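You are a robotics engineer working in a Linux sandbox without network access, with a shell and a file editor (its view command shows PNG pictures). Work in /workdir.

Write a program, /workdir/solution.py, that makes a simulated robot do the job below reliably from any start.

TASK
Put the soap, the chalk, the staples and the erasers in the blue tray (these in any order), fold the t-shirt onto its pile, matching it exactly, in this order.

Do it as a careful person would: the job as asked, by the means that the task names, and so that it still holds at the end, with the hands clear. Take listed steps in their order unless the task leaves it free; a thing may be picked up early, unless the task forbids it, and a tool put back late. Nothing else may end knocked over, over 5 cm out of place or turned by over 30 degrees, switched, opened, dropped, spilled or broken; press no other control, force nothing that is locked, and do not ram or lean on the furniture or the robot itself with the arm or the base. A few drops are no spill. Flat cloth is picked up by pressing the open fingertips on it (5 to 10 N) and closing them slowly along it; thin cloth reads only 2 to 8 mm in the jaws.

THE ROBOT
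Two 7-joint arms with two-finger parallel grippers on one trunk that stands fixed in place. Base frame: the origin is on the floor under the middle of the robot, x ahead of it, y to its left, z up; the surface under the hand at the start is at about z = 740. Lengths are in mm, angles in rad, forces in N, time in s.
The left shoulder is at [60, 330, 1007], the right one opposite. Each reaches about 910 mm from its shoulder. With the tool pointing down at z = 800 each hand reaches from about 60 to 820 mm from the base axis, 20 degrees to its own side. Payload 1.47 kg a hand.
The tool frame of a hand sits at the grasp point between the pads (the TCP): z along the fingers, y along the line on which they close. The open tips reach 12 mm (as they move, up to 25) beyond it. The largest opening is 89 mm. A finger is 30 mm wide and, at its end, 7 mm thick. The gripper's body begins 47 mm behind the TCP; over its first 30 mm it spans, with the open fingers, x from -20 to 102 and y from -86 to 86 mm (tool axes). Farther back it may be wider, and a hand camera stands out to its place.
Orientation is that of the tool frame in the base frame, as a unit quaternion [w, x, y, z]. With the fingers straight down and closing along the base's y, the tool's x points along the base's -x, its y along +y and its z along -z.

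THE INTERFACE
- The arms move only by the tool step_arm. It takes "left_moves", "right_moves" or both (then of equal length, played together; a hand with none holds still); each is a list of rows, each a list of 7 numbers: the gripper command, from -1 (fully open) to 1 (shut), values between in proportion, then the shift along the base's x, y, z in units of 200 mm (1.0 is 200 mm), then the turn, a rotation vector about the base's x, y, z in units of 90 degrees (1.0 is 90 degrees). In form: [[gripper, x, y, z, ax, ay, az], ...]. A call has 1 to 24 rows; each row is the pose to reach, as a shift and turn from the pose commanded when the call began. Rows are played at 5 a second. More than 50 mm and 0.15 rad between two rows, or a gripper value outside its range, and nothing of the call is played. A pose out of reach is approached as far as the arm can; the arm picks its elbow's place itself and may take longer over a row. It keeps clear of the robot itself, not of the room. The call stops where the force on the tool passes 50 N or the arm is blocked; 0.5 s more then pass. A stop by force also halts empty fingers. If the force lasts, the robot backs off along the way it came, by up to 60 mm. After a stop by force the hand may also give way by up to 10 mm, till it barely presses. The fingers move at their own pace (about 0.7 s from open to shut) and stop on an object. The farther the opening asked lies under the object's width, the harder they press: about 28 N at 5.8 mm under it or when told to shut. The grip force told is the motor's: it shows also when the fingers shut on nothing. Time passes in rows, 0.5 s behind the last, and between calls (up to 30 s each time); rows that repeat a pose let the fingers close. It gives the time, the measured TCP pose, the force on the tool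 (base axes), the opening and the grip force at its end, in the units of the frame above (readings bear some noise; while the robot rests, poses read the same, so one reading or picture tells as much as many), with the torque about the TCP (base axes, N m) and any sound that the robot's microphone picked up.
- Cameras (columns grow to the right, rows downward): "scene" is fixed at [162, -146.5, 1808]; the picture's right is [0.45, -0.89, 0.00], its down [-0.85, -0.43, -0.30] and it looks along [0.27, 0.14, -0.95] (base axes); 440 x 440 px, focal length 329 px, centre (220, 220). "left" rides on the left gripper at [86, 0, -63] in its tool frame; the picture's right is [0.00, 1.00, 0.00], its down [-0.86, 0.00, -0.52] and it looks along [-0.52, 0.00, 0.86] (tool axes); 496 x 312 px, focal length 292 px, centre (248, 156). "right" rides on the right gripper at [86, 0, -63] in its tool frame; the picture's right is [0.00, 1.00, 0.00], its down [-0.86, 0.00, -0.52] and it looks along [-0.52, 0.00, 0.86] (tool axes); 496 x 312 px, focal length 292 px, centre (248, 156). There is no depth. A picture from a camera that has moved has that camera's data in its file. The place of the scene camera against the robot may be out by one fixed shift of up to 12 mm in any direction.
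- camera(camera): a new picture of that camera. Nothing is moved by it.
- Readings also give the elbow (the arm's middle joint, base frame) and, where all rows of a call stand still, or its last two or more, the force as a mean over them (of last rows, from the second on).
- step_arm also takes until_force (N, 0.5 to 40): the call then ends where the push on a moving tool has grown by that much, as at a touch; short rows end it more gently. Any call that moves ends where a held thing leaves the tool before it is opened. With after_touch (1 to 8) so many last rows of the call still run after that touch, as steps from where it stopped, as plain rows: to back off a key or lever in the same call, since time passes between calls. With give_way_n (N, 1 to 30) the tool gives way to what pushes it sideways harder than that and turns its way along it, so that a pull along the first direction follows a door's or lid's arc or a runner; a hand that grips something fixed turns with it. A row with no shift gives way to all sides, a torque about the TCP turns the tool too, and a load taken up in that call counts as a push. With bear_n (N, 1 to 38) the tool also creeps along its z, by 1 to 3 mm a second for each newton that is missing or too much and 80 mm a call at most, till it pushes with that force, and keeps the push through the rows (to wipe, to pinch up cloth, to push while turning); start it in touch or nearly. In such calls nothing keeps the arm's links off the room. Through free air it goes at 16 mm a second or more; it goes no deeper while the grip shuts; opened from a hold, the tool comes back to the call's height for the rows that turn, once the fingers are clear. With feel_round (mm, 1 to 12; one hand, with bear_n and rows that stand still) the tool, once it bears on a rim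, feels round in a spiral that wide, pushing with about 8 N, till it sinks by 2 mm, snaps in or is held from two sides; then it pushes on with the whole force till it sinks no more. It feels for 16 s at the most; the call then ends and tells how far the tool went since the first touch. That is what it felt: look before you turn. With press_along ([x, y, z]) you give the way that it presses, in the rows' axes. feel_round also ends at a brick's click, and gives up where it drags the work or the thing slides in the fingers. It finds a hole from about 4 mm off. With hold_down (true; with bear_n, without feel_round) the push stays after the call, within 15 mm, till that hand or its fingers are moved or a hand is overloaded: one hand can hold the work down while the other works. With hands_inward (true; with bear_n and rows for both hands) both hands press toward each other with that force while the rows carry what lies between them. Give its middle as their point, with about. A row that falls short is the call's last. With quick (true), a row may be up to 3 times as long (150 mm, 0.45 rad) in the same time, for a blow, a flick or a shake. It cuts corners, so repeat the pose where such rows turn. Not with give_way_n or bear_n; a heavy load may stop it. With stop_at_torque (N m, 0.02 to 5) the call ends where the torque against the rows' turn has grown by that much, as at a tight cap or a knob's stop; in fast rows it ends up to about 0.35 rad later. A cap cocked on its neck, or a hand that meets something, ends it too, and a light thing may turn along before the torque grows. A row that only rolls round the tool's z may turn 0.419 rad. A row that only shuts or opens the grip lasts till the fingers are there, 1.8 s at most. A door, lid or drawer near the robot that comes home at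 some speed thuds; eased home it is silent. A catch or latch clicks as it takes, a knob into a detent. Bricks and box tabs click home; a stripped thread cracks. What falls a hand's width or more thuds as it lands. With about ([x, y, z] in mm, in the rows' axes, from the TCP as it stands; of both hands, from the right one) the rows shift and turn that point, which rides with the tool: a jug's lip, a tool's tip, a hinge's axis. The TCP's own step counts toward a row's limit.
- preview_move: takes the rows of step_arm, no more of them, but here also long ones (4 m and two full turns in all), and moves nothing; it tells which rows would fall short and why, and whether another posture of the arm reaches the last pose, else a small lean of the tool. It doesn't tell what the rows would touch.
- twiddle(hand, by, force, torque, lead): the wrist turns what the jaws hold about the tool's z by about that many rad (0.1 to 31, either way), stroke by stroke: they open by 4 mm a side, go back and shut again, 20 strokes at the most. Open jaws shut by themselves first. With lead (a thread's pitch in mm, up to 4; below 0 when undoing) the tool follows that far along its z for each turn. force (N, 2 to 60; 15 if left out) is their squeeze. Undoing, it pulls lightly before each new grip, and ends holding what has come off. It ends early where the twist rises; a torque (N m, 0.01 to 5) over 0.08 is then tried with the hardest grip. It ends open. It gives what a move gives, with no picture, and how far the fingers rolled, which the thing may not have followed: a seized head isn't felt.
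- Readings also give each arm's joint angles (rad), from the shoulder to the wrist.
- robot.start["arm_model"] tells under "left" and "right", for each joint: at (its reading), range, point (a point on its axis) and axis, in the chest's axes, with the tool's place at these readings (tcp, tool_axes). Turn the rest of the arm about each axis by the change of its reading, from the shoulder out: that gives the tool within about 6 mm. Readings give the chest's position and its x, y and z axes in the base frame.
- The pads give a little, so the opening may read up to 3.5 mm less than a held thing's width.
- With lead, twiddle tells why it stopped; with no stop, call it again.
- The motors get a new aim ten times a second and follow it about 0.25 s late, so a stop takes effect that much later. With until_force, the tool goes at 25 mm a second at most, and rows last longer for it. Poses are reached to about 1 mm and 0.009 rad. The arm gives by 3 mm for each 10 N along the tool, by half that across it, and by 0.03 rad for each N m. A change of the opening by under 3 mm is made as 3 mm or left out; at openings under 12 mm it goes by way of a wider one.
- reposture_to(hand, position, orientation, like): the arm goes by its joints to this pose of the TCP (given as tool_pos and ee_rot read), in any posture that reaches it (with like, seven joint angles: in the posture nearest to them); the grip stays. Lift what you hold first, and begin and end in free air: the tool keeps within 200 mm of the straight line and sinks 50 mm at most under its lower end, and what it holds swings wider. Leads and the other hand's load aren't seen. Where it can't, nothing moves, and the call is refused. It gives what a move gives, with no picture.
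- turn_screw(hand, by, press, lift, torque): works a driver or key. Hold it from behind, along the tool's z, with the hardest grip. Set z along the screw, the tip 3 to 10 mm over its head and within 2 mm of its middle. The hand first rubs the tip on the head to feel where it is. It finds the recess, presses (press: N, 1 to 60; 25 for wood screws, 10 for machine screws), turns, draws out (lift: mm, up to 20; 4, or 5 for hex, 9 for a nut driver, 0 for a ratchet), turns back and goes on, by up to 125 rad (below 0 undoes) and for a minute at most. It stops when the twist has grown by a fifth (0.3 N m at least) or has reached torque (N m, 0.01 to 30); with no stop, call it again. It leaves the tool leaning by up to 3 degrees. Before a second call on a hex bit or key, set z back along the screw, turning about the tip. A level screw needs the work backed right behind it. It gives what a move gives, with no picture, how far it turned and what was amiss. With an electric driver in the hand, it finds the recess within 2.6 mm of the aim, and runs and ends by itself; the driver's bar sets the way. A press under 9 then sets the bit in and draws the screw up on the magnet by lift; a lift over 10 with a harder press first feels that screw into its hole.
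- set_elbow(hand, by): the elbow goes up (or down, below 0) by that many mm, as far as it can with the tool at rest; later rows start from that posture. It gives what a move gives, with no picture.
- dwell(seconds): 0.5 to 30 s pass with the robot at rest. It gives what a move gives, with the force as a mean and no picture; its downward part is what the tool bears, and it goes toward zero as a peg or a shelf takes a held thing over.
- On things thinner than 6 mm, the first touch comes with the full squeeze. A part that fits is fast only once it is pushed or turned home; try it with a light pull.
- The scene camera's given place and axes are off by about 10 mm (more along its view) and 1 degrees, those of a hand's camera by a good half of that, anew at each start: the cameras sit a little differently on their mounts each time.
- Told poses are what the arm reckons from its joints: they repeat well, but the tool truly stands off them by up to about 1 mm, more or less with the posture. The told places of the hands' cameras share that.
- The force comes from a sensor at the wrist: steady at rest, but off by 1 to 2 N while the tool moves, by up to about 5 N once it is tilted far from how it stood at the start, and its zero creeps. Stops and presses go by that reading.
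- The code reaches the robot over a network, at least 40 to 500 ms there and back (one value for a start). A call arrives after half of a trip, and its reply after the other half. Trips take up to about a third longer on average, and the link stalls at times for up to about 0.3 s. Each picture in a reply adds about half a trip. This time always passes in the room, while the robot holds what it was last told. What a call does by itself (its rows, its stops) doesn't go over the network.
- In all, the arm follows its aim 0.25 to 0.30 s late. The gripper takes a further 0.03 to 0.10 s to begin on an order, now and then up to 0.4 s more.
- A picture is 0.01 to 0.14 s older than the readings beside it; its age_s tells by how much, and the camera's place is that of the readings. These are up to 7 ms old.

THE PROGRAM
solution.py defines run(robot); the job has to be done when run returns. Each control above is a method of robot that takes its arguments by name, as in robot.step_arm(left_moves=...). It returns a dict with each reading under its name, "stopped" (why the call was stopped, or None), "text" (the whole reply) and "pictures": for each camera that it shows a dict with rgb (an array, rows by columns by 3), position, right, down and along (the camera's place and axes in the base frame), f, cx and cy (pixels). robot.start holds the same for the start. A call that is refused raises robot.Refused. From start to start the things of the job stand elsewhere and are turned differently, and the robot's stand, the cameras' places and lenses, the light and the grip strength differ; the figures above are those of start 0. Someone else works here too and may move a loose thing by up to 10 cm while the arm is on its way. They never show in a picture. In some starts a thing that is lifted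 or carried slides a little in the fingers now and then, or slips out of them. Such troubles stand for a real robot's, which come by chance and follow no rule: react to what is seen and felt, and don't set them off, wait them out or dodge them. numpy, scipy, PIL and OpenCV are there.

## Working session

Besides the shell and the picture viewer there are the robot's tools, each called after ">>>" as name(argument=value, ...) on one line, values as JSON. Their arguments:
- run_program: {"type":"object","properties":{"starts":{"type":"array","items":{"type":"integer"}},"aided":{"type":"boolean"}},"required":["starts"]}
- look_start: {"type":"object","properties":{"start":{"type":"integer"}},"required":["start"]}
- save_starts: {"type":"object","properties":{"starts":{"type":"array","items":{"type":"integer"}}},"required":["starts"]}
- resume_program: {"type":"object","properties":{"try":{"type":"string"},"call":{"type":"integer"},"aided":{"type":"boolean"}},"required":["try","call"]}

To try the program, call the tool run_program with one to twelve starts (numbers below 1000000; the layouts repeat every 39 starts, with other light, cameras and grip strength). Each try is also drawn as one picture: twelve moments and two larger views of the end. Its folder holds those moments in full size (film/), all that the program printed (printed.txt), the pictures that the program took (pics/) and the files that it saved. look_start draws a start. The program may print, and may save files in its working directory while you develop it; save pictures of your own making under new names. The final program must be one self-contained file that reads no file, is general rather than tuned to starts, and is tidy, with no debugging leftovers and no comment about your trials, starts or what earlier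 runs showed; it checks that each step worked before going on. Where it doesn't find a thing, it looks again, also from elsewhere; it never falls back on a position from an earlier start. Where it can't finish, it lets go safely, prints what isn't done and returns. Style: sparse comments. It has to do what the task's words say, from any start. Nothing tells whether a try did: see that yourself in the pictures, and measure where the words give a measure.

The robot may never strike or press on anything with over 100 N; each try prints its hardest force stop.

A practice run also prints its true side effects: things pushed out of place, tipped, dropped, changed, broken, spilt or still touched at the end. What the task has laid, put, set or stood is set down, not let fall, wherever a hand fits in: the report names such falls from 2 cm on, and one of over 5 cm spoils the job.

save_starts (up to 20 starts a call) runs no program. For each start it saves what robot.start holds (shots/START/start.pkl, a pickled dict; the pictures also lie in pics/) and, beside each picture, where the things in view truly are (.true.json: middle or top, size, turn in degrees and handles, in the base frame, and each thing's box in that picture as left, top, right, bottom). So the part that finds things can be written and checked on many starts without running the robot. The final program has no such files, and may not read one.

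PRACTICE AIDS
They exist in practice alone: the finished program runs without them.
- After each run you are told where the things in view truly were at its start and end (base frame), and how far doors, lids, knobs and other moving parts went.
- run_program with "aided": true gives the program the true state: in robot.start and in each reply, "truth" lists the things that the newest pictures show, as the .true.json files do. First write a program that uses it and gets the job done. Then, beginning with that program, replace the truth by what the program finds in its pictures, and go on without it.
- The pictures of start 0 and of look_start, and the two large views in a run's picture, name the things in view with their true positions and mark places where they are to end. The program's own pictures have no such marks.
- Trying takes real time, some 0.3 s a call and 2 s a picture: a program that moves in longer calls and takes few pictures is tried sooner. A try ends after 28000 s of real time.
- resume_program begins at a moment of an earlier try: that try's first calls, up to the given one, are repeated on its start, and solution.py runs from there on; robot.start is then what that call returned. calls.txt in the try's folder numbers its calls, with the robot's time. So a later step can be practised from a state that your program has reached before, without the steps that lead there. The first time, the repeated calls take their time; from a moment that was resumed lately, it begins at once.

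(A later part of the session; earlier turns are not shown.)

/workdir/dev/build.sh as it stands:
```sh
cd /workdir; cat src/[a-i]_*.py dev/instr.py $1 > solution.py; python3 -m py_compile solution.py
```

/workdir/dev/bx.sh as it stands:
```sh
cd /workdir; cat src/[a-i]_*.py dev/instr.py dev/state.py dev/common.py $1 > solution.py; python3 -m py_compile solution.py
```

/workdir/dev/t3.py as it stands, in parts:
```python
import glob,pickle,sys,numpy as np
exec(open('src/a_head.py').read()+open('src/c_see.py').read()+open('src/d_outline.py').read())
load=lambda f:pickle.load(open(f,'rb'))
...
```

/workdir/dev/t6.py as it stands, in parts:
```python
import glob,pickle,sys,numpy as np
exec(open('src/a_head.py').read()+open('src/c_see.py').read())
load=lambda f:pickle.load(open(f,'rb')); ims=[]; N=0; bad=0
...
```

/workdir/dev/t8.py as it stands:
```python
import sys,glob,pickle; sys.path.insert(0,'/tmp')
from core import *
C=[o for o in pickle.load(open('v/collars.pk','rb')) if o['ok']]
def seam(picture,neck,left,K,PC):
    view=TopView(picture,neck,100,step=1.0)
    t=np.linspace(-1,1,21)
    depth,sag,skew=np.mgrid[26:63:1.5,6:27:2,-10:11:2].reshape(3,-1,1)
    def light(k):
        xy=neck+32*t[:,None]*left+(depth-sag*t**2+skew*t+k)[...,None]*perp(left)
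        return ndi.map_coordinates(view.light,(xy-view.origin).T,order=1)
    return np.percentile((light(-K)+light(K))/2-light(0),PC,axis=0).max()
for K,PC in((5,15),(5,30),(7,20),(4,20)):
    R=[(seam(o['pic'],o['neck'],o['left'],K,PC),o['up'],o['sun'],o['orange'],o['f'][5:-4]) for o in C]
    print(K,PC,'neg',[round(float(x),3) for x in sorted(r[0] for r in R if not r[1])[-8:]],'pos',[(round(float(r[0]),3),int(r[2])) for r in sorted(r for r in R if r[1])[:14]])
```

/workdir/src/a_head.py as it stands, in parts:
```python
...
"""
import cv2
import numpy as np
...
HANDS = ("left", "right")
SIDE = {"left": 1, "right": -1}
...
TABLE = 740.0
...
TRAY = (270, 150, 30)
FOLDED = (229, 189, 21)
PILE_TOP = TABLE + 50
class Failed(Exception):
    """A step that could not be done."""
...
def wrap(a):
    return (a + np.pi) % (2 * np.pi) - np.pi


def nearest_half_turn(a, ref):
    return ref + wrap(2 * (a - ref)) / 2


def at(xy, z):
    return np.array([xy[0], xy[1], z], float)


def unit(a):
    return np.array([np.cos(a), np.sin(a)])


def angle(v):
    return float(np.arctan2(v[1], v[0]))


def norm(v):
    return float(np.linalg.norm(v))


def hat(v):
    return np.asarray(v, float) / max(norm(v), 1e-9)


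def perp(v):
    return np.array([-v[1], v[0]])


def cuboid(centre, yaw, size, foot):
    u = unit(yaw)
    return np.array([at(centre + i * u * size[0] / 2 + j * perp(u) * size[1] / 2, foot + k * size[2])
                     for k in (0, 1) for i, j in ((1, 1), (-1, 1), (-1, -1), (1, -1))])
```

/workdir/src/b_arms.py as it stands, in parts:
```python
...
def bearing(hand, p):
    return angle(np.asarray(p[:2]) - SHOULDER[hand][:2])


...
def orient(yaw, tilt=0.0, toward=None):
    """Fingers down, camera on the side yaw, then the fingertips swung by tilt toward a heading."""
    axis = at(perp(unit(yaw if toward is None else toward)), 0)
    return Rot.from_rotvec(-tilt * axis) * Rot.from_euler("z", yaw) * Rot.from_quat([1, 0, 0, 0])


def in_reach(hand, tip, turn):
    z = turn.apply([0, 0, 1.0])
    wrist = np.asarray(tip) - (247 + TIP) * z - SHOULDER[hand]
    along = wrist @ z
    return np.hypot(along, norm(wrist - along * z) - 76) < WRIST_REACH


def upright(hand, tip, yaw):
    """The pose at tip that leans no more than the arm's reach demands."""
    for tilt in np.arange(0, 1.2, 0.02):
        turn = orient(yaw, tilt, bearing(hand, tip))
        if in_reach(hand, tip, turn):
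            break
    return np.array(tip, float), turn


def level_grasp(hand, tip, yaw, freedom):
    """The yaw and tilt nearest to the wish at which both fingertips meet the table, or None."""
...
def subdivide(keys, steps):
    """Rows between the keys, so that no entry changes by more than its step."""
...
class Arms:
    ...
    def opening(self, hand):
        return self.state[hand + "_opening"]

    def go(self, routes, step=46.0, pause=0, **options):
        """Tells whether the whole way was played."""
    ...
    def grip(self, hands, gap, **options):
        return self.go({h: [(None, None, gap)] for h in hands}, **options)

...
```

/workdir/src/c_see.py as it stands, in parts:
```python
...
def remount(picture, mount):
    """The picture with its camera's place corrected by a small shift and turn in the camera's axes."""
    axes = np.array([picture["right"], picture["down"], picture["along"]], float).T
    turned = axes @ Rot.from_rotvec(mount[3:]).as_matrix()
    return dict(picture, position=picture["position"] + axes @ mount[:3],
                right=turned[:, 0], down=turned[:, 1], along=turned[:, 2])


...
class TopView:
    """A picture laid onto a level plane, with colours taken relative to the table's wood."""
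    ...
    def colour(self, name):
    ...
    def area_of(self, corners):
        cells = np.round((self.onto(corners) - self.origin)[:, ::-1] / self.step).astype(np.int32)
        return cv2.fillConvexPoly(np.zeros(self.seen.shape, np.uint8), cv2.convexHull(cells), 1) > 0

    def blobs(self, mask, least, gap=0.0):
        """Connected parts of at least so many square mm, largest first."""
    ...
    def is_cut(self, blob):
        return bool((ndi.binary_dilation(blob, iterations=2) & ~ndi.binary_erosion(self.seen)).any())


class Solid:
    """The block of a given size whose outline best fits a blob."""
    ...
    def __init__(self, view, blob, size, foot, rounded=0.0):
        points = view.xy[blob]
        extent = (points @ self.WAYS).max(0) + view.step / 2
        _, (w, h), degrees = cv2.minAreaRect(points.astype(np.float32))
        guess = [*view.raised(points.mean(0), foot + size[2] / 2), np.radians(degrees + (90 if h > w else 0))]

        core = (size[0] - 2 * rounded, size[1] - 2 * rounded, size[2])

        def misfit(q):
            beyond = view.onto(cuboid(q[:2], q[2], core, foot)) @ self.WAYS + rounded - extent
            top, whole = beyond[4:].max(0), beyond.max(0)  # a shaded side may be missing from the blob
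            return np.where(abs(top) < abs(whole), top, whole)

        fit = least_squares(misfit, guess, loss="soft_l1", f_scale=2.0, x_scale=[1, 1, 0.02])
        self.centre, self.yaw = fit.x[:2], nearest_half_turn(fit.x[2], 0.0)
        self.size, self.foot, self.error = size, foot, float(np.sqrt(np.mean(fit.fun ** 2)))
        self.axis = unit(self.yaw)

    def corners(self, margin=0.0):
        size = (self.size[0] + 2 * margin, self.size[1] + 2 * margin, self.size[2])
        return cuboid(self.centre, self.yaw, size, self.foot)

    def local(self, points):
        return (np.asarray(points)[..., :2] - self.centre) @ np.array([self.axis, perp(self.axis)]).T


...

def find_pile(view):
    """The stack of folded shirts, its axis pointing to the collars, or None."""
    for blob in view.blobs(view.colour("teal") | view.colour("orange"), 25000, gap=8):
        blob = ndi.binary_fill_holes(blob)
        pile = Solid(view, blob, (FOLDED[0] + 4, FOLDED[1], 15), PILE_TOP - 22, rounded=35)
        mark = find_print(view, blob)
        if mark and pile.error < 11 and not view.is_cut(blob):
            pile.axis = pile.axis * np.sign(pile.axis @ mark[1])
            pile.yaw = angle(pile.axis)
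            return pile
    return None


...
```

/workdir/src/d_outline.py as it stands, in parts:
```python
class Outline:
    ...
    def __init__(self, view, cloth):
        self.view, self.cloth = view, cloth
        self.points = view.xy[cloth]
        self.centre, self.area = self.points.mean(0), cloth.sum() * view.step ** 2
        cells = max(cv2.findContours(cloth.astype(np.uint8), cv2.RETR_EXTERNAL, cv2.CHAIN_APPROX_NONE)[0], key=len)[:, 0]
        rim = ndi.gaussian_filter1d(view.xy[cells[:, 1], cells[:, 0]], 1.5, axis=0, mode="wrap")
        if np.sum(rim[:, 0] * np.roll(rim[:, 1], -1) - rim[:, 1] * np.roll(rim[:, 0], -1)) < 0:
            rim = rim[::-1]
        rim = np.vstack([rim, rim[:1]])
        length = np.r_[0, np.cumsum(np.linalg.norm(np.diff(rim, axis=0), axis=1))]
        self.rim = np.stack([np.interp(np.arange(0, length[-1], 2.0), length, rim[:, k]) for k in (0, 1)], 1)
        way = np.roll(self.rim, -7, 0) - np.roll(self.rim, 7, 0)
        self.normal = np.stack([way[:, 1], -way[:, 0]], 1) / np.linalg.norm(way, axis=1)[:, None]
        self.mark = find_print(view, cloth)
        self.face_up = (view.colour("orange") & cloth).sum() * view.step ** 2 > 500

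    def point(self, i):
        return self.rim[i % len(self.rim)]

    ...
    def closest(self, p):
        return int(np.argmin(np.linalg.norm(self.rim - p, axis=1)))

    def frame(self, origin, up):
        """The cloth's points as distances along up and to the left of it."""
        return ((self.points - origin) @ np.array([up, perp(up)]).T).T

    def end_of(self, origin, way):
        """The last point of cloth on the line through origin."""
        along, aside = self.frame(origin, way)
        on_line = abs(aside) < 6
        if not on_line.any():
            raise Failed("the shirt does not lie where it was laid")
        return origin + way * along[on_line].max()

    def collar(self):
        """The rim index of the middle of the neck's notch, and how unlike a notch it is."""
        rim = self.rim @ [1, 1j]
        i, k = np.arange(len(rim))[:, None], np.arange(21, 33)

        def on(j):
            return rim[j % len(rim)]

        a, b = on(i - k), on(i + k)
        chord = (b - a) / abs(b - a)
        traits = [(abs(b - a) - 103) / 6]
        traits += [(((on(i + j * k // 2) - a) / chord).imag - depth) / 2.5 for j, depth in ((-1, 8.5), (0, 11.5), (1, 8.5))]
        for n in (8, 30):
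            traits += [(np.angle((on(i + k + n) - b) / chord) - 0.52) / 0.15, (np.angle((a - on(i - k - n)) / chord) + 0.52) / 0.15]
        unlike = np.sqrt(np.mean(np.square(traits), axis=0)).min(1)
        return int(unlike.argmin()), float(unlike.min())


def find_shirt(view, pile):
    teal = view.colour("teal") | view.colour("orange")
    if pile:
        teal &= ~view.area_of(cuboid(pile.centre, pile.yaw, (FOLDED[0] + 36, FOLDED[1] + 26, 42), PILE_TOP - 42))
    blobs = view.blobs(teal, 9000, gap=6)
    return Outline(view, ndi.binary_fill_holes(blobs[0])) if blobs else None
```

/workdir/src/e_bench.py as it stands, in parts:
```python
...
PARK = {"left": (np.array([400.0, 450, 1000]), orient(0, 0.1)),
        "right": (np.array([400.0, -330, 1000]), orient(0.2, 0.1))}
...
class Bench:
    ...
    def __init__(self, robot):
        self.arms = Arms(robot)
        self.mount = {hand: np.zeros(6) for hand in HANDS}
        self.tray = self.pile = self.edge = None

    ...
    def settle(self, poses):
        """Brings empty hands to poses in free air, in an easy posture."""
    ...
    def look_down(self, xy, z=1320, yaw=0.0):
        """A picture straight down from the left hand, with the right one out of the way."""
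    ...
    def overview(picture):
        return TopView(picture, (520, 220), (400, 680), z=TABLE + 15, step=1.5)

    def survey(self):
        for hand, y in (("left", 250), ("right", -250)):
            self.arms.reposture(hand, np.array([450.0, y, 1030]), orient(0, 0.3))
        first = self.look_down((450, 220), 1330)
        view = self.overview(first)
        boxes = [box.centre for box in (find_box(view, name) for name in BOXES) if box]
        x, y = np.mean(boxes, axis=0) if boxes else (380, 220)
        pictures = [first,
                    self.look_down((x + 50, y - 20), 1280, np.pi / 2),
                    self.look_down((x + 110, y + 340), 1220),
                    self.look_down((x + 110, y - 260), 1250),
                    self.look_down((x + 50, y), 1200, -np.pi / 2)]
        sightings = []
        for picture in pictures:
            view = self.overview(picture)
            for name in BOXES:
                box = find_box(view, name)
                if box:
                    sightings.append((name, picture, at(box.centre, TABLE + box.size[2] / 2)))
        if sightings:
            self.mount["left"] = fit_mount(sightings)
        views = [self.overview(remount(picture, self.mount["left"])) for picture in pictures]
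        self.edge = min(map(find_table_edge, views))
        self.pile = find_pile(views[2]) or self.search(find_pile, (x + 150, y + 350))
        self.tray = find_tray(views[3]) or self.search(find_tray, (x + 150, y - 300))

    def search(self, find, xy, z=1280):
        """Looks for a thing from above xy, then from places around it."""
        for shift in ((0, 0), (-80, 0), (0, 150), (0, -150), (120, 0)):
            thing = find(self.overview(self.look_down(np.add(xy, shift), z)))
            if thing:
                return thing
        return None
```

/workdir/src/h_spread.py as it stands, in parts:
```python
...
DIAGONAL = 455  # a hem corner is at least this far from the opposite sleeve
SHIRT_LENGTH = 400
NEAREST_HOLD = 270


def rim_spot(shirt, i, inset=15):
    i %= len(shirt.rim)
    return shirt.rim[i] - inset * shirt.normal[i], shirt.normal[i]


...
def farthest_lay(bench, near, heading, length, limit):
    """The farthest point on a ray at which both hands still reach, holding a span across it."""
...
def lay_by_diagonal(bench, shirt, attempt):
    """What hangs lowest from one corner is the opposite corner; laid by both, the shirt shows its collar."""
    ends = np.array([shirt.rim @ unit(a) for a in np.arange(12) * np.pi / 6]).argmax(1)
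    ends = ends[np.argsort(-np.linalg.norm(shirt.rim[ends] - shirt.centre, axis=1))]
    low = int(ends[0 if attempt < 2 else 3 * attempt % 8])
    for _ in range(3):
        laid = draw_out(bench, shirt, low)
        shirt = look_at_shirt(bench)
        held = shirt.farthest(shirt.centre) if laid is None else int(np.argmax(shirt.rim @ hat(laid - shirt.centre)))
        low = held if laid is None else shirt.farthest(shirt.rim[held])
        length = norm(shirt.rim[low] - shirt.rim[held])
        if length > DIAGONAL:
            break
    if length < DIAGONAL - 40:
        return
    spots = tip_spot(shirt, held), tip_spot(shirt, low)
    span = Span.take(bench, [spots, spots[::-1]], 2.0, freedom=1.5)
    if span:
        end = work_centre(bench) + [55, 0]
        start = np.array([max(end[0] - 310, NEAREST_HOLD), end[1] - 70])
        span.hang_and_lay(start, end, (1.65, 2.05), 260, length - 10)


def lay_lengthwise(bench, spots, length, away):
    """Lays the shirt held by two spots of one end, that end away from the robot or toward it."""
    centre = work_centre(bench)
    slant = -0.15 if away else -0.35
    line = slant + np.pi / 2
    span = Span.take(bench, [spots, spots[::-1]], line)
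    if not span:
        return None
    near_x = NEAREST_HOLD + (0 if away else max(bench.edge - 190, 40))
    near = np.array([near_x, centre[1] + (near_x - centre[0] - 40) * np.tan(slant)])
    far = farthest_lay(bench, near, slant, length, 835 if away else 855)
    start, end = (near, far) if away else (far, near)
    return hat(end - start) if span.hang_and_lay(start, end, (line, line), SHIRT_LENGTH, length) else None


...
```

```bash
cd /workdir; sed -i 's/6:27:2/11:28:2/; s/((5,15),(5,30),(7,20),(4,20))/((7,20),(6,12))/' dev/t8.py; python3 dev/t8.py; cat dev/mock.py dev/t5.py dev/kin.py; cat dev/e4.py dev/e5.py | head -80
```

```text
7 20 neg [0.017, 0.017, 0.019, 0.019, 0.021, 0.035, 0.048, 0.081] pos [(0.005, 0), (0.019, 1), (0.02, 1), (0.021, 1), (0.021, 1), (0.026, 0), (0.031, 1), (0.042, 0), (0.045, 0), (0.046, 0), (0.046, 0), (0.05, 0), (0.05, 1), (0.051, 1)]
6 12 neg [0.009, 0.01, 0.01, 0.01, 0.012, 0.014, 0.019, 0.059] pos [(0.002, 0), (0.003, 1), (0.005, 1), (0.005, 0), (0.006, 0), (0.008, 0), (0.011, 1), (0.012, 1), (0.018, 1), (0.025, 1), (0.026, 0), (0.029, 1), (0.03, 0), (0.035, 1)]
import pickle,glob,os,sys,numpy as np
from scipy.spatial.transform import Rotation as Rot
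class Mock:
    class Refused(Exception): pass
    def __init__(s,start):
        s.start=s.st=pickle.load(open(f'/workdir/shots/{start}/start.pkl','rb')); s.q=[]; s.hold=3; s.worst=0
    def camera(s,camera):
        f=s.q.pop(0) if len(s.q)>1 else s.q[0]
        d=pickle.load(open(glob.glob('/workdir/runs/'+f)[0],'rb')); return {"pictures":{camera:d.get('raw',d['pic'])}}
    def reposture_to(s,hand,position,orientation,like=None):
        s.st=dict(s.st,stopped=None); s.st[hand+'_tool_pos']=position; s.st[hand+'_ee_rot']=orientation; s.st[hand+'_joint angles']=like; return s.st
    def dwell(s,seconds): return s.st
    def step_arm(s,**k):
        st=dict(s.st,stopped=None,text='')
        for h in('left','right'):
            r=k.get(h+'_moves')
            if r is None: continue
            r=np.array(r); assert len(r)<=24; P=np.vstack([[0,0,0],r[:,1:4]*200]); R=Rot.from_rotvec(np.vstack([[0,0,0],r[:,4:]*np.pi/2]))
            assert np.linalg.norm(np.diff(P,axis=0),axis=1).max()<=50 and (R[1:]*R[:-1].inv()).magnitude().max()<=.15
            R0=Rot.from_quat(np.roll(st[h+'_ee_rot'],-1))
            for p,q in zip(P,R):
                z=(q*R0).apply([0,0,1.]); w=np.array(st[h+'_tool_pos'])+p-247*z-[60,330 if h=='left' else -330,1007]; a=w@z; d=np.hypot(a,np.linalg.norm(w-a*z)-76)
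                if d>645 or np.hypot(*w[:2])<130: print('REACH',h,(np.array(st[h+'_tool_pos'])+p).round(),round(d),round(np.hypot(*w[:2]))); break
            st[h+'_tool_pos']=list(np.array(st[h+'_tool_pos'])+P[-1]); st[h+'_ee_rot']=list(np.roll((R[-1]*R0).as_quat(),1)); st[h+'_opening']=max((1-r[-1,0])*44.5,s.hold); st['time']+=.5+.2*len(r)
        s.st=st; return st
import sys,os; sys.path.insert(0,'/workdir/dev'); from mock import *
os.makedirs('/tmp/m',exist_ok=True); os.chdir('/tmp/m'); open('log.txt','w')
exec(open('/workdir/solution.py').read())
r=Mock(18); b=Bench(r); instrument(b); p='009_start18/s0%02d*'
r.q=[p%1,p%2,p%2,p%1,p%3,p%1]; b.survey(); print(b.edge,b.pile.centre,b.tray.centre)
r.q=[p%1,p%3]; bx=look_for_boxes(b); st=[]
for n,i,w in(('soap',4,46),('chalk',7,40),('staples',6,36),('erasers',5,42)):
    r.q=[p%i]; r.hold=w; x=stow_box(b,n,bx[n],st); st+=[x] if x else []
r.hold=3; r.q=[p%8,p%10,p%11,p%12,p%13,'009_start14/s013*']
s,body=spread(b); print(vars(body)); fold_far_side(b,s,body); fold_near_side(b,look_at_shirt(b)); s=look_at_shirt(b); r.q=[p%2]; stack(b,s)
print(open('log.txt').read())
import numpy as np, pickle
from scipy.spatial.transform import Rotation as Rot
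from scipy.optimize import least_squares
M=pickle.load(open('/workdir/shots/0/start.pkl','rb'))['arm_model']
def fk(h,q):
    m=M[h]; R=np.eye(3); t=np.zeros(3); pts=[]
    for a,p,ax,qi in zip(m['at'],m['point'],m['axis'],q):
        p=np.array(p); ax=np.array(ax); ax=ax/np.linalg.norm(ax)
        pts.append(R@p+t+[0,0,1007])
        Q=Rot.from_rotvec(ax*(qi-a)).as_matrix()
        t=R@(p-Q@p)+t; R=R@Q
    return R@np.array(m['tcp'])+t+[0,0,1007], R@np.array(m['tool_axes']).T, np.array(pts)
def ik(h,p,R,q0=None):
    lo,hi=np.array(M[h]['range']).T
    q0=np.array([0,-0.3,0,1.5,0,1.3,0] if q0 is None else q0,float)
    def f(q):
        P,Rr,_=fk(h,q)
        return np.r_[P-p,200*(Rot.from_matrix(Rr)*R.inv()).as_rotvec(),0.5*(q-q0)]
    r=least_squares(f,np.clip(q0,lo+.03,hi-.03),bounds=(lo+.02,hi-.02))
    return r.x,np.linalg.norm(r.fun[:6]),fk(h,r.x)[2]
if __name__=='__main__':
    np.set_printoptions(precision=2,suppress=True,linewidth=150)
    for h in M:
        for q in ([0,0,0,0,0,0,0],[0,0,0,1.57,0,1.57,0],[0.5,0,0,1.57,0,1.57,0],[0,0.5,0,1.57,0,1.57,0],[0,0,0,2.8,0,1.57,0]):
            P,R,pts=fk(h,q); print(h,q,P,R[:,2],R[:,0],'elbow',pts[3],'wrist',pts[4],np.linalg.norm(pts[4]-pts[0]))
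def sling(A,keys,pause=0,step=25,**o):
    """keys: x,y,z,line,L,leanL,leanR,pitch"""
    routes={h:[] for h in HANDS}
    for k in keys:
        for h,lean in zip(HANDS,k[5:7]):
            tip=at(np.array(k[:2])+SIDE[h]*unit(k[3])*k[4]/2,k[2])
            turn=Rot.from_rotvec(k[7]*at(unit(k[3]),0))*orient(k[3]-np.pi/2,lean,k[3]+(np.pi if h=="left" else 0))
            if not in_reach(h,tip,turn): log("not in reach",h,k)
            routes[h].append((tip,turn))
    return A.go(routes,step=step,pause=pause,**o)
def side_pinch(bench,c,line,L,leans,width=56):
    A=bench.arms
    bench.settle({"left":(at(c+unit(line)*200,960),orient(line-np.pi/2)),"right":(at(c-unit(line)*150,960),orient(line-np.pi/2,0.3,line))})
    A.grip(HANDS,width)
    sling(A,[[*c,TABLE+90,line,L+50,*leans,0],[*c,TABLE+14,line,L,*leans,0]],step=40)
    A.grip(HANDS,0,bear_n=8)
    return holds(A,HANDS)
def run(robot):
    bench=setup(robot); A=bench.arms; P=bench.pile; V=np.pi/2
    try:
        DEV["tag"]="strip"; shirt=look_at_shirt(bench); top,up,w=strip_frame(shirt)
        span=half_span(bench,shirt,44,228); base=span.pose[:2]; line,L=span.pose[3:]
        R=165
        def key(f,h): return [*base+f*up,TABLE+h,line,L]
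        span.carry([key(R*(1-np.cos(a)),6+R*np.sin(a)) for a in (.4,.8,1.2,1.45)],step=30); span.tighten(L+12); L=span.pose[4]
        snap(bench,"left","top"); snap(bench,"right","top")
        span.carry([key(.5*R,80),key(.15*R,35),key(0,18)],step=22); let_go(A,HANDS,away=-10*up)
        DEV["tag"]="near"; shirt=look_at_shirt(bench); c,size,a=packet_rect(bench,shirt)
        top,up,w=strip_frame(shirt); line=angle(perp(up)); c=top-115*up; L=w-16; log(c,w,line)
        if side_pinch(bench,c,line,L,(0.0,0.6)):
            sling(A,[[*c,TABLE+60,line,L-15,0,0.6,0],[*c+[-40,20],TABLE+150,line+.2,L-30,.2,.55,0]])
            sling(A,[[490,130,TABLE+150,.8,L-30,.5,.5,0],[480,150,TABLE+150,V,L-30,.5,.5,0]],pause=2)
            snap(bench,"left","sling"); snap(bench,"right","sling")
            sling(A,[[480,150,TABLE+60,V,L-20,.5,.5,0],[480,150,TABLE+18,V,L+10,.5,.5,0]],step=15)
            A.grip(HANDS,30); sling(A,[[480,150,TABLE+30,V,L+70,.5,.5,0],[480,150,TABLE+120,V,L+120,.4,.4,0]])
        DEV["tag"]="near"; shirt=look_at_shirt(bench); c,size,a=packet_rect(bench,shirt)
    except Exception:
        import traceback; log(traceback.format_exc())
def corner_spot(S,i,inset=16):
    C=np.array(S["own_corners"])[:,:2]; c=np.array(S["centre"][:2])
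    d=C[i]-c; d/=np.linalg.norm(d)
    return C[i]-d*inset, np.arctan2(d[1],d[0])+np.pi/2
def two(A,S,i,j):
    a,b=corner_spot(S,i),corner_spot(S,j)
    if radial("right",a[0])-radial("left",a[0])<radial("right",b[0])-radial("left",b[0]): a,b=b,a
    pinch(A,{"left":a,"right":b})
def run(robot):
    A = Arms(robot)
    S=tshirt(robot.start); c=np.array(S["centre"])
    sx,sy=round(c[0]/50)*50,round(c[1]/25)*25
    setup(A); boxes_aided(A)
    pinch(A,{"left":corner_spot(S,2,12)},width=40)
    H=np.array([max(480,sx-120),sy-80,1290.])
    A.go(left=[(V(A.p["left"],950),),hold_pose("left",H,tilt=0.9)], right=([H[0]-60,H[1]-430,1050],lean(1.2,1.57+0.3),-1),hold=4)
    status(A,"lifted")
    S=shirt(A,"right","hang"); log(S["own_corners"])
    C=np.array(S["own_corners"]); k=int(np.argmin(C[:,2]-[30,30,0,0])); low=C[k]
    R=lean(0.9,1.15); z=R.apply([0,0,1.]); tgt=low+[0,0,15]-z*8
    A.go(right=[(tgt-130*z,R,grip_for(70)),(tgt,)]); A.go(right=(None,None,1)); status(A,"grab")
    D=np.linalg.norm(tips(A,"left")-tips(A,"right"))
    edge=sx-300; yc=sy-20
    away=sy%50==0
    x0,x1=(max(edge+10,300),max(edge+10,300)+300) if away else (max(edge+30,330)+320,max(edge+30,330))
    m=np.array([H[0],yc,1100])
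    A.go(left=hold_pose("left",m+[0,D/2-20,0],az=-0.5,tilt=0.6),right=hold_pose("right",m-[0,D/2-20,0],az=0.5,tilt=0.6))
    lay(A,D-5,yc,x0,x1,260)
    ctr=[max(edge,280)+210,sy-10]
    S=look(A,ctr,"diag")
    j={0:3,1:2,2:1,3:0}[k]
    two(A,S,k,j)
    x0,x1=(max(edge+10,300),max(edge+10,300)+370) if away else (max(edge+30,330)+370,max(edge+30,330))
    lay(A,245,yc,x0,x1,350)
    S=look(A,ctr,"side")
    two(A,S,0,1)
    lay(A,245,yc,x0,x1,350)
    S=look(A,ctr,"hem")
```

```bash
cd /workdir; cp -r src /workdir/dev/src_old; python3 - <<'E'
import re
def sub(f,a,b):
    s=open(f).read(); assert a in s,(f,a); open(f,'w').write(s.replace(a,b))
sub('src/a_head.py','FOLDED = (229, 189, 21)','BOARD = (280, 220, 8)\nFOLDED = (229, 189, 21)')
sub('src/a_head.py','''def cuboid(''','''def turned(v, a):
    return v[0] * unit(a) + v[1] * perp(unit(a))


def cuboid(''')
sub('src/c_see.py','    turned = axes @','    true = axes @')
sub('src/c_see.py','right=turned[:, 0], down=turned[:, 1], along=turned[:, 2]','right=true[:, 0], down=true[:, 1], along=true[:, 2]')
sub('src/b_arms.py','''def upright(hand, tip, yaw):
    """The pose at tip that leans no more than the arm's reach demands."""
    for tilt in np.arange(0, 1.2, 0.02):
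        turn = orient(yaw, tilt, bearing(hand, tip))
        if in_reach(hand, tip, turn):
            break
    return np.array(tip, float), turn
''','''def reaching(hand, tip, turn, least=0.0):
    """The pose at tip, leaning outward from turn by no more than the arm's reach demands."""
    axis = at(perp(unit(bearing(hand, tip))), 0)
    for tilt in np.arange(least, 1.2, 0.02):
        leaning = Rot.from_rotvec(-tilt * axis) * turn
        if in_reach(hand, tip, leaning):
            break
    return np.array(tip, float), leaning


def upright(hand, tip, yaw):
    return reaching(hand, tip, orient(yaw))
''')
sub('src/c_see.py','''        self.centre, self.yaw = fit.x[:2], nearest_half_turn(fit.x[2], 0.0)
        self.size, self.foot, self.error = size, foot, float(np.sqrt(np.mean(fit.fun ** 2)))
        self.axis = unit(self.yaw)
''','''        self.size, self.foot, self.error = size, foot, float(np.sqrt(np.mean(fit.fun ** 2)))
        self.place(fit.x[:2], nearest_half_turn(fit.x[2], 0.0))

    def place(self, centre, yaw):
        self.centre, self.yaw, self.axis = np.array(centre, float), yaw, unit(yaw)
''')
sub('src/c_see.py','''def find_pile(view):
    """The stack of folded shirts, its axis pointing to the collars, or None."""
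    for blob in view.blobs(view.colour("teal") | view.colour("orange"), 25000, gap=8):
''','''def find_pile(view, within=True):
    """The stack of folded shirts, its axis pointing to the collars, or None."""
    for blob in view.blobs((view.colour("teal") | view.colour("orange")) & within, 25000, gap=8):
''')
sub('src/c_see.py','''            pile.axis = pile.axis * np.sign(pile.axis @ mark[1])
            pile.yaw = angle(pile.axis)
            return pile
    return None
''','''            pile.place(pile.centre, nearest_half_turn(pile.yaw, angle(mark[1])))
            return pile
    return None


def find_board(view, pile):
    """The board under the pile, or None."""
    inside = view.area_of(pile.corners(-40))
    for blob in view.blobs(view.seen & ~view.colour("wood") & view.area_of(cuboid(pile.centre, pile.yaw, (350, 270, 0), TABLE)), 40000):
        board = Solid(view, ndi.binary_fill_holes(blob), BOARD, TABLE)
        if (blob & inside).any() and board.error < 6:
            board.place(board.centre, nearest_half_turn(board.yaw, pile.yaw))
            return board
    return None
''')
sub('src/d_outline.py','''        self.face_up = (view.colour("orange") & cloth).sum() * view.step ** 2 > 500
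''','''        self.hills = view.xy[view.colour("orange") & cloth]
''')
sub('src/d_outline.py','''        return int(unlike.argmin()), float(unlike.min())
''','''        return int(unlike.argmin()), float(unlike.min())

    def shows_front(self, collar):
        """Whether the sun is seen, or the deep seam of the front neckline below that rim index."""
        neck, left = self.point(collar), hat(self.point(collar + 26) - self.point(collar - 26))
        view = TopView(self.view.picture, neck, 100, step=1.0)
        t = np.linspace(-1, 1, 21)
        depth, sag, skew = np.mgrid[26:63:1.5, 11:28:2, -10:11:2].reshape(3, -1, 1)

        def light(offset):
            xy = neck + 32 * t[:, None] * left + (depth - sag * t ** 2 + skew * t + offset)[..., None] * perp(left)
            return ndi.map_coordinates(view.light, (xy - view.origin).T, order=1)

        return bool(self.mark) or np.percentile((light(-7) + light(7)) / 2 - light(0), 20, axis=0).max() > 0.024
''')
E
cat > src/g_hold.py <<'E'
# ---------------------------------------------------------------- handling cloth

TUNE = dict(slow=0, shoulder=58, bite=76, line=95, pitch=1.0, travel=260)


def work_centre(bench):
    """The middle of the free table between the tray and the pile."""
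    right = bench.tray.corners()[:, 1].max()
    left = bench.home.centre[1] - BOARD[1] / 2 + 10
    return np.array([max(bench.edge, 260) + 250, (left + right) / 2])


def look_at_shirt(bench, centre=None):
    home = work_centre(bench)
    centre, shirt = home if centre is None else centre, None
    for z, shift in ((1320, (-60, -200)), (1380, (-60, 200)), (1380, (150, 0))):
        view = TopView(bench.look_down(centre, z), centre, 420)
        seen = find_shirt(view, bench.pile)
        if seen and not view.is_cut(seen.cloth):
            return seen
        shirt = seen or shirt
        centre = (seen.points.min(0) + seen.points.max(0)) / 2 - [40, 0] if seen else home + shift
    if not shirt:
        raise Failed("the t-shirt is not to be seen")
    return shirt


def is_free(bench, xy, yaw, width):
    """Whether open fingers can come down on the table here."""
    pads = cuboid(xy, yaw, (30, width + 16, 0), TABLE)
    pads = np.vstack([pads[:4], (pads[:4] + np.roll(pads[:4], 1, 0)) / 2])
    clear = [(abs(thing.local(pads)) - np.array(thing.size[:2]) / 2).max(1).min() > margin
             for thing, margin in ((bench.tray, 6), (bench.pile, 12))]
    return all(clear) and pads[:, 0].min() > bench.edge - 8


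def pinch(bench, grasps, width, least=0.9, z=TABLE + 6):
    """Presses the open fingertips on the cloth and shuts them; a hand that gets too little tries again.

    A grasp is (xy, yaw, tilt).
    """
    arms, routes, goals = bench.arms, {}, {}
    for hand, (xy, yaw, tilt) in grasps.items():
        turn, now = orient(yaw, tilt), arms.tip(hand)
        goals[hand] = goal = at(xy, z + 15 * abs(np.sin(tilt)))
        halfway = upright(hand, at((now[:2] + xy) / 2 + [0, 50 * SIDE[hand]], max(900, (now[2] + 820) / 2)), yaw / 2)
        routes[hand] = [halfway, (goal - turn.apply([0, 0, 70]), turn, width), (goal,)]
    for force in (7, 9, 11):
        if not arms.go(routes):
            break
        gaps = [*np.arange(width, 13, -9), 0] if TUNE["slow"] else [0]
        arms.go({h: [(None, None, gap) for gap in gaps] for h in routes}, bear_n=force)
        empty = [h for h in routes if arms.opening(h) < least]
        if not empty or force == 11 and holds(arms, empty):
            return True
        if width < 76 and all(is_free(bench, *grasps[h][:2], width + 12) for h in empty):
            width += 12
        arms.grip(empty, 24)
        routes = {h: [(goals[h] + [0, 0, 30],), (None, None, width), (goals[h],)] for h in empty}
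    let_go(arms, grasps)
    return False


def holds(arms, hands):
    return all(arms.opening(hand) >= 0.9 for hand in hands)


def let_go(arms, hands, gap=28, away=(0, 0)):
    """Opens low over the table and draws the fingers off the cloth."""
    high = [h for h in hands if arms.tip(h)[2] > PILE_TOP + 60]
    if any(holds(arms, [h]) for h in high):
        arms.go({h: [reaching(h, at(arms.tip(h), PILE_TOP + 40), arms.turn[h])] for h in high})
    arms.grip(hands, gap)
    back = {h: arms.tip(h) + at(away, 0) - arms.turn[h].apply([0, 0, 35]) for h in hands}
    arms.go({h: [(back[h],), (back[h] + [0, 0, 50],)] for h in hands})


def carry_one(arms, keys, **options):
    """Moves the left hand through keys (x, y, z, yaw)."""
    route = [upright("left", key[:3], key[3]) for key in subdivide(keys, [130, 130, 130, 0.8])]
    return arms.go({"left": route}, **options) and holds(arms, ["left"])


def span_line(left, right):
    return np.pi / 2 + wrap(angle(left - right) - np.pi / 2)


class Span:
    """Cloth held between both hands.

    Its pose is (x, y, z, line, length, pitch): the line runs from the right hand to the left one,
    and the pitch swings the fingertips about it, toward its left.
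    """

    def __init__(self, bench, grasps, lean=0.0):
        self.arms, self.grasps, self.lean = bench.arms, grasps, {"left": 0.0, "right": lean}
        left, right = grasps["left"][0], grasps["right"][0]
        line = span_line(left, right)
        self.twist = {h: grasps[h][1] - line for h in HANDS}
        self.pose = np.array([*(left + right) / 2, TABLE + 6, line, norm(left - right), 0.0])

    @classmethod
    def take(cls, bench, pairs, width=44, freedom=1.0):
        """Pinches the best of the choices (left spot, right spot, line at the end).

        A spot is (xy, the way the fingers close).
        """
        plans = []
        for left_spot, right_spot, last_line in pairs:
            a, b = left_spot[0], right_spot[0]
            line, length = span_line(a, b), norm(a - b)
            crossing = max(bearing("left", a) - line, line - np.pi - bearing("right", b)) + 130 / max(length, 130)
            if crossing > 0.3:
                continue
            options = {h: cls.ways(bench, h, spot, line, last_line, width, freedom) for h, spot in zip(HANDS, (left_spot, right_spot))}
            for cost_l, inward_l, left in options["left"]:
                for cost_r, inward_r, right in options["right"]:
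                    crowding = (inward_l + inward_r) * 105 + 90 - length
                    if crowding < 20:
                        cost = cost_l + cost_r + 0.3 * abs(line - 1.7) + max(crowding + 60, 0) / 100 + 4 * max(crossing + 0.2, 0)
                        plans.append((cost, {"left": left, "right": right}))
        if not plans:
            return None
        grasps = min(plans, key=lambda plan: plan[0])[1]
        return cls(bench, grasps) if pinch(bench, grasps, width) else None

    @staticmethod
    def ways(bench, hand, spot, line, last_line, width, freedom):
        """The ways to pinch a spot, as (cost, how far the camera points at the other hand, grasp)."""
        xy, closing = spot
        ways = []
        for quarter in (-1, 1):
            wish = bearing(hand, xy) + wrap(angle(closing) + quarter * np.pi / 2 - bearing(hand, xy))
            for change in (0, -0.4 * freedom, 0.4 * freedom):
                grasp = level_grasp(hand, at(xy, TABLE + 5), wish + change, freedom - abs(change))
                if not grasp or not is_free(bench, xy, grasp[0], width):
                    continue
                yaw, tilt = grasp
                rolls = np.array([yaw - bearing(hand, xy), yaw + last_line - line - bearing(hand, work_centre(bench))])
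                roll = abs(rolls - 0.15 * SIDE[hand]).max()
                if roll < 2.55:
                    cost = abs(yaw - wish) + 1.2 * abs(tilt) + 0.15 * roll ** 2
                    ways.append((cost, max(-SIDE[hand] * np.cos(yaw - line), 0), (xy, yaw, tilt)))
        return ways

    def hand_pose(self, hand, row):
        _, _, z, line, length, pitch = row
        tip = at(row[:2] + SIDE[hand] * unit(line) * length / 2, z)
        duck = np.clip(0.65 - line, 0, 0.65)  # keeps the right wrist from under the left forearm
        if hand == "left":
            pitch, duck = pitch * (1 - duck / 0.65), 0.0
        turn = Rot.from_rotvec(pitch * at(unit(line), 0)) * orient(self.twist[hand] + line, self.lean[hand])
        return reaching(hand, tip, turn, max(duck - abs(pitch), 0))

    def carry(self, keys, **options):
        rows = subdivide([self.pose, *keys], [120, 120, 120, 0.4, 200, 0.4])
        self.pose = rows[-1]
        done = self.arms.go({h: [self.hand_pose(h, row) for row in rows] for h in HANDS}, **options)
        return (done or "until_force" in options) and holds(self.arms, HANDS)

    def tighten(self, most):
        """Moves the hands apart until the cloth pulls."""
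        held = self.carry([[*self.pose[:4], most, self.pose[5]]], until_force=3)
        self.pose[4] = norm(self.arms.tip("left") - self.arms.tip("right"))
        return held

    def hang(self, xy, z, line, length):
        here = self.pose
        slack = min(length, here[4]) - 5
        keys = [[*(here[:2] + xy) / 2, (TABLE + z) / 2 + 45, (here[3] + line) / 2, slack, 0], [*xy, z, line, slack, 0]]
        return self.carry(keys, pause=1) and self.tighten(length)

    def hang_and_lay(self, start, end, lines, drop, length, pitch=0.0):
        """Lifts the cloth clear, then trails it from start to end, so that it comes to lie smooth."""
        way, top = hat(end - start), TABLE + drop + 35
        done = self.hang(start, top, lines[0], length)
        taut, pitch = self.pose[4], -pitch * np.sign(way @ perp(unit(lines[1])))
        laid = [[*start + 30 * way, top - 55, lines[0], taut, 0],
                [*end - 100 * way, TABLE + 55, lines[1], taut, pitch],
                [*end, TABLE + 14 + 8 * abs(pitch), lines[1], taut, pitch]]
        done = done and self.carry(laid, step=40)
        let_go(self.arms, HANDS, away=(10 - 15 * abs(pitch)) * way)
        return done


E
python3 - <<'E'
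s=open('/workdir/src/h_spread.py').read()
i=s.index('def lay_lengthwise')
s=s[:i].replace('span = Span.take(bench, [spots, spots[::-1]], 2.0, freedom=1.5)','span = Span.take(bench, [(*spots, 2.0), (*spots[::-1], 2.0)], freedom=1.5)').replace('SHIRT_LENGTH = 400\n','SHIRT_LENGTH = 400\nHILLS_ABOVE_HEM = 232\n')
s+='''def lay_by_shoulders(bench, spots, face_up):
    """Lays the shirt face up. The spots lie to the left and right of the collar's direction.

    Returns the way in which the collar then points and where the shoulders were laid, or None.
    """
    span = Span.take(bench, [(*spots, 1.4), (*spots[::-1], 1.4)])
    if not span:
        return None
    away = (span.grasps["left"][0] is spots[0][0]) == face_up
    centre, length = work_centre(bench), 3.9 * TUNE["shoulder"]
    slant = -0.15 if away else -0.25
    line = slant + np.pi / 2
    near_x = NEAREST_HOLD + (0 if away else max(bench.edge - 200, 40))
    near = np.array([near_x, centre[1] + (near_x - centre[0] - (40 if away else -30)) * np.tan(slant)])
    far = farthest_lay(bench, near, slant, length, 835 if away else 860)
    start, end = (near, far) if away else (far, near)
    return (hat(end - start), end) if span.hang_and_lay(start, end, (line, line), SHIRT_LENGTH, length) else None


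class Body:
    """The lower part of a shirt that lies face up, measured from its print and its hem."""

    def __init__(self, shirt, up):
        feet = [shirt.hills[np.argmax(shirt.hills @ (s * perp(up) - 0.7 * up))] for s in (1, -1)]
        base, self.print_width = np.mean(feet, axis=0), norm(feet[0] - feet[1])
        up = hat(up - perp(hat(feet[0] - feet[1])))
        hem = [shirt.end_of(base + s * 80 * perp(up), -up) for s in (1, -1)]
        self.skew = wrap(angle(hem[0] - hem[1]) - angle(feet[0] - feet[1]))
        self.up = -perp(hat(hat(hem[0] - hem[1]) + hat(feet[0] - feet[1])))
        self.drop = (base - np.mean(hem, axis=0)) @ self.up
        self.middle = base - (HILLS_ABOVE_HEM - HALF_LINE + (self.drop - HILLS_ABOVE_HEM) / 3) * self.up
        self.sides = [norm(shirt.end_of(self.middle, s * perp(self.up)) - self.middle) for s in (1, -1)]

    def is_flat(self):
        return (90 < self.print_width < 135 and abs(self.skew) < 0.2 and abs(self.drop - HILLS_ABOVE_HEM) < 25
                and 115 < min(self.sides) and max(self.sides) < 185 and sum(self.sides) > 260)


def spread(bench):
    """Returns the outline and the body of the shirt, lying open and face up."""
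    laid, in_a_row, restarts = None, 0, 0
    for _ in range(16):
        shirt = look_at_shirt(bench)
        face_up = len(shirt.hills) > 250
        if laid and face_up:
            body = Body(shirt, laid[0])
            if body.is_flat():
                return shirt, body
        collar, unlike = shirt.collar()
        if unlike < 1.7 and shirt.area > 55000 and in_a_row < 3:
            ends = [collar + s * TUNE["shoulder"] for s in (1, -1)]
            face_up = face_up if laid else shirt.shows_front(collar)
        elif laid and in_a_row < 2:
            up, end = laid
            ends = [shirt.closest(end + 30 * up + s * 112 * perp(up)) for s in (1, -1)]
        else:
            lay_by_diagonal(bench, shirt, restarts)
            laid, in_a_row, restarts = None, 0, restarts + 1
            continue
        laid = lay_by_shoulders(bench, [rim_spot(shirt, i, 17) for i in ends], face_up)
        in_a_row += 1
    raise Failed("the t-shirt would not lie flat")


'''
open('/workdir/src/h_spread.py','w').write(s)
E
rm src/i_fold.py
cat > src/i_board.py <<'E'
# ---------------------------------------------------------------- the pile's board

FAR, LEFT, NEAR, RIGHT = range(4)
FRICTION_RADIUS = 96.0
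SWING = 0.8


def shove(bench, side, centre, yaw):
    """Pushes the board, with the open left fingers against one of its edges, on an arc to a new pose."""
    arms, board, pile = bench.arms, bench.board, bench.pile
    swing = yaw - board.yaw
    travel = turned(centre - board.centre, -board.yaw - swing / 2) / np.sinc(swing / 2 / np.pi)
    out = unit(side * np.pi / 2)
    depth, breadth = BOARD[side % 2] / 2, BOARD[1 - side % 2] / 2
    # the fingers straddle the line of the force that gives this arc
    aside = (FRICTION_RADIUS ** 2 * swing - depth * perp(out) @ travel) / -(out @ travel)
    touch = (depth + 15) * out + np.clip(aside, 58 - breadth, breadth - 58) * perp(out)
    camera, lean = (0.0, 0.4) if side == NEAR else (wrap(side * np.pi / 2), -0.08)

    def pose(f, gap=0.0, height=0.0):
        heading = board.yaw + f * swing
        middle = board.centre + turned(travel, board.yaw + f * swing / 2) * f * np.sinc(f * swing / 2 / np.pi)
        turn = orient(heading + camera, lean)
        tip = at(middle + turned(touch + gap * out, heading), TABLE + 2.5 + 15 * abs(np.sin(lean)) + height)
        return reaching("left", tip + turn.apply([0, 0, 12]), turn)

    bench.settle({"left": pose(0, 60, 170), "right": PARK["right"]})
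    arms.go({"left": [pose(0, 24, 22)]})
    pushed = arms.go({"left": [pose(0, 24)]}, until_force=6)
    pushed = pushed and arms.go({"left": [pose(f) for f in np.linspace(0, 1, 7)]}, step=14)
    back = at(20 * turned(out, yaw), 6)
    arms.go({"left": [(arms.tip("left") + back,), (arms.tip("left") + back + [0, 0, 130],)]})
    if pushed:
        pile.place(centre + turned(pile.centre - board.centre, swing), pile.yaw + swing)
        board.place(centre, yaw)
    return pushed


def look_at_pile(bench):
    """Finds the bare pile again near where it should be, and the board with it."""
    pile, board = bench.pile, bench.board
    view = TopView(bench.look_down(pile.centre, 1200), pile.centre, 300, z=PILE_TOP - 10, step=1.0)
    seen = find_pile(view, view.area_of(pile.corners(28))) or bench.search(find_pile, pile.centre)
    if not seen:
        raise Failed("the pile is not to be seen")
    swing = seen.yaw - pile.yaw
    board.place(seen.centre + turned(board.centre - pile.centre, swing), board.yaw + swing)
    bench.pile = seen


def fetch_board(bench, shirt):
    """Slides the pile to where both hands reach it, clear of the shirt."""
    home, yaw = bench.home, bench.home.yaw / 2 + SWING
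    x = max(bench.edge + 150, 420)
    for shift in range(200, 100, -10):
        centre = np.array([x, home.centre[1] - shift])
        beyond = abs((shirt.rim - centre) @ np.array([unit(yaw), perp(unit(yaw))]).T) - np.array(BOARD[:2]) / 2
        if beyond.max(1).min() > 14:
            break
    forward = np.array([min(home.centre[0] - 75, x - 10), home.centre[1] - 8])
    pushed = shove(bench, FAR, forward, home.yaw) and shove(bench, LEFT, centre, yaw)
    look_at_pile(bench)
    if not pushed:
        raise Failed("the pile could not be brought within reach")


def return_board(bench):
    home = bench.home
    forward = np.array([min(home.centre[0] - 60, bench.board.centre[0] - 20), home.centre[1] - 6])
    return shove(bench, RIGHT, forward, home.yaw) and shove(bench, NEAR, home.centre, home.yaw)


E
cat > src/j_fold.py <<'E'
# ---------------------------------------------------------------- folding

HALF_LINE = 198  # above the hem


def fold_in_half(bench, shirt, body):
    """Hangs the shirt from its half line and lays it beside the tray, collar to the left, hem underneath."""
    left, right = ((body.middle + s * (side - 19) * perp(body.up), body.up) for s, side in zip((1, -1), body.sides))
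    span = Span.take(bench, [(left, right, np.pi), (right, left, 0.0)], freedom=0.3)
    if not span:
        return None
    line = np.pi if span.grasps["left"][0] is left[0] else 0.0
    end = np.array([np.clip(bench.edge + 250, 490, 555), bench.tray.corners()[:, 1].max() + 42])
    done = span.hang_and_lay(end + [0, 205], end, (line, line), 205, span.pose[4] + 20, pitch=0.5)
    return end + [0, 100] if done else None


def straight_edge(shirt, outward):
    """A point on the long edge that faces outward, and the way along it, to the left."""
    rim = shirt.rim[(shirt.normal @ outward > 0.9) & (shirt.rim @ outward > (shirt.rim @ outward).max() - 45)]
    across, along = rim @ outward, rim @ perp(outward)
    fit = least_squares(lambda q: q[0] + q[1] * (along - along.mean()) - across, [np.median(across), 0.0],
                        loss="soft_l1", f_scale=2.0).x
    return fit[0] * outward + along.mean() * perp(outward), hat(perp(outward) + fit[1] * outward)


class Half:
    """The shirt folded in half: the middle of its fold, the way to the collar and its measures."""

    def __init__(self, shirt):
        edge, way = straight_edge(shirt, np.array([0, -1.0]))
        sun, self.up = shirt.mark[0], perp(way)
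        self.fold = edge + way * ((sun - edge) @ way)
        along, aside = shirt.frame(self.fold, self.up)
        self.length = np.percentile(along[abs(aside) < 70], 99.7)
        self.sun = (sun - edge) @ self.up
        band = aside[(along > 8) & (along < 24)]
        self.sides = band.max(), -band.min()

    def is_neat(self):
        return 195 < self.length < 250 and 75 < self.sun < 135 and min(self.sides) > 115


def fold_onto_pile(bench, shirt, half):
    """Hangs the halved shirt from one side's fold line and lays it to and fro, so that both sides end underneath."""
    arms, pile, up, bite = bench.arms, bench.pile, half.up, TUNE["bite"]
    on_line = half.fold + up * half.length / 2 - TUNE["line"] * perp(up)
    grasps = {"left": (shirt.end_of(on_line, up) - 23 * up, angle(up), 0.0),
              "right": (shirt.end_of(on_line, -up) + 27 * up, angle(up), 0.45)}
    if not pinch(bench, grasps, bite, least=4.5, z=TABLE + 12):
        return False
    span = Span(bench, grasps, lean=0.45)
    middle = pile.centre + pile.axis * ((span.pose[:2] - on_line) @ up)
    line, left = pile.yaw + span.pose[3] - angle(up), perp(pile.axis)
    end, travel, pitch = bite / 2 - TUNE["line"], TUNE["travel"], TUNE["pitch"]
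    done = span.carry([[*span.pose[:2] + 60 * perp(up), TABLE + 200, *span.pose[3:]],
                       [*span.pose[:2] + 100 * perp(up), PILE_TOP + 335, *span.pose[3:]]], step=35)
    done = done and span.carry([[*middle + (travel - 335) * left, PILE_TOP + 335, line, span.pose[4], 0]], step=30, pause=2)
    done = done and span.tighten(span.pose[4] + 15)
    length = span.pose[4]

    def key(aside, height, swing):
        return [*middle + aside * left, PILE_TOP + height, line, length, swing]

    done = done and span.carry([key(105, travel - 105, 0)], step=22, pause=1)
    done = done and span.carry([key(45, travel - 140, 0.4 * pitch), key(end + 40, 60, 0.8 * pitch), key(end, 24, pitch)], step=18)
    let_go(arms, HANDS, gap=30, away=-15 * left)
    return done


E
python3 - <<'E'
def sub(f,a,b):
    s=open(f).read(); assert a in s,(f,a); open(f,'w').write(s.replace(a,b))
sub('/workdir/src/e_bench.py','self.tray = self.pile = self.edge = None','self.tray = self.pile = self.board = self.home = self.edge = None')
sub('/workdir/src/e_bench.py','''(x + 150, y - 300))
''','''(x + 150, y - 300))

    def find_home(self):
        """Notes where the pile and its board stand before they are moved."""
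        self.pile = self.search(find_pile, self.pile.centre, 1250) or self.pile
        self.board = find_board(self.last_view, self.pile) or self.search(lambda view: find_board(view, self.pile), self.pile.centre)
        if not self.board:
            raise Failed("the pile's board is not to be seen")
        self.home = copy(self.board)
''')
sub('/workdir/src/e_bench.py','''            thing = find(self.overview(self.look_down(np.add(xy, shift), z)))
''','''            self.last_view = self.overview(self.look_down(np.add(xy, shift), z))
            thing = find(self.last_view)
''')
sub('/workdir/src/a_head.py','import cv2','from copy import copy\n\nimport cv2')
E
sed -i 's/\[a-i\]/[a-k]/' dev/build.sh dev/bx.sh; grep -n "hemto\|STOP" runs/010_*/log.txt | grep -v "force on the tool changed" | cut -c1-330 | head -30
```

```text
runs/010_start0/log.txt:46:[2375|444] hemto -> None
runs/010_start1/log.txt:44:[2021|408] hemto -> None
runs/010_start11/log.txt:29:[1494|337]   STOP stopped in row 1 (left hand): the held thing left the tool; the commanded pose is now the measured one [] [('l', [391.0, 451.0, 744.0], [1.307, -0.445, -1.768, 2.615, -0.84, 0.611, 1.199]), ('r', [346.0, 283.0, 745.0], [0.829, 1.028, 0.515, 1.159, -0.506, 1.073, -0.274])]
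runs/010_start19/log.txt:7:[108|91]   STOP None ['left hand out of reach, approached as far as the arm can: row 9 (row 9: joint 1 at its end (1 is at the shoulder); short by 8.0 mm and 0.0 rad)'] [('l', [552.0, -76.0, 788.0], [3.063, -1.468, -1.555, 1.347, -1.478, 1.609, -0.229])]
runs/010_start19/log.txt:10:[145|117]   STOP None ['left hand out of reach, approached as far as the arm can: row 9 (row 9: joint 1 at its end (1 is at the shoulder); short by 7.0 mm and 0.0 rad)'] [('l', [546.0, -79.0, 788.0], [3.061, -1.456, -1.569, 1.361, -1.454, 1.595, -0.222])]
runs/010_start19/log.txt:13:[179|143]   STOP None ['left hand out of reach, approached as far as the arm can: row 9 (row 9: joint 1 at its end (1 is at the shoulder); short by 7.0 mm and 0.0 rad)'] [('l', [547.0, -78.0, 789.0], [3.061, -1.449, -1.574, 1.363, -1.454, 1.595, -0.222])]
runs/010_start7/log.txt:32:[1454|299] hemto -> None
runs/010_start9/log.txt:41:[2010|386]   STOP None ['right hand out of reach, approached as far as the arm can: row 8 (row 8: joint 7 at its end (1 is at the shoulder); short by 25.0 mm and 0.157 rad)'] [('l', [472.0, 444.0, 955.0], [1.812, 0.504, -2.21, 2.325, 0.522, 1.016, -0.291]), ('r', [605.0, -16.0, 884.0], [-0.368, 1.489, 
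runs/010_start9/log.txt:42:[2015|391]   STOP None ['right hand out of reach, approached as far as the arm can: row 1 (row 1: joint 7 at its end (1 is at the shoulder); short by 21.0 mm and 0.0 rad)'] [('r', [605.0, -15.0, 896.0], [-0.347, 1.513, 1.894, 1.513, -1.593, 1.758, -3.058])]
```

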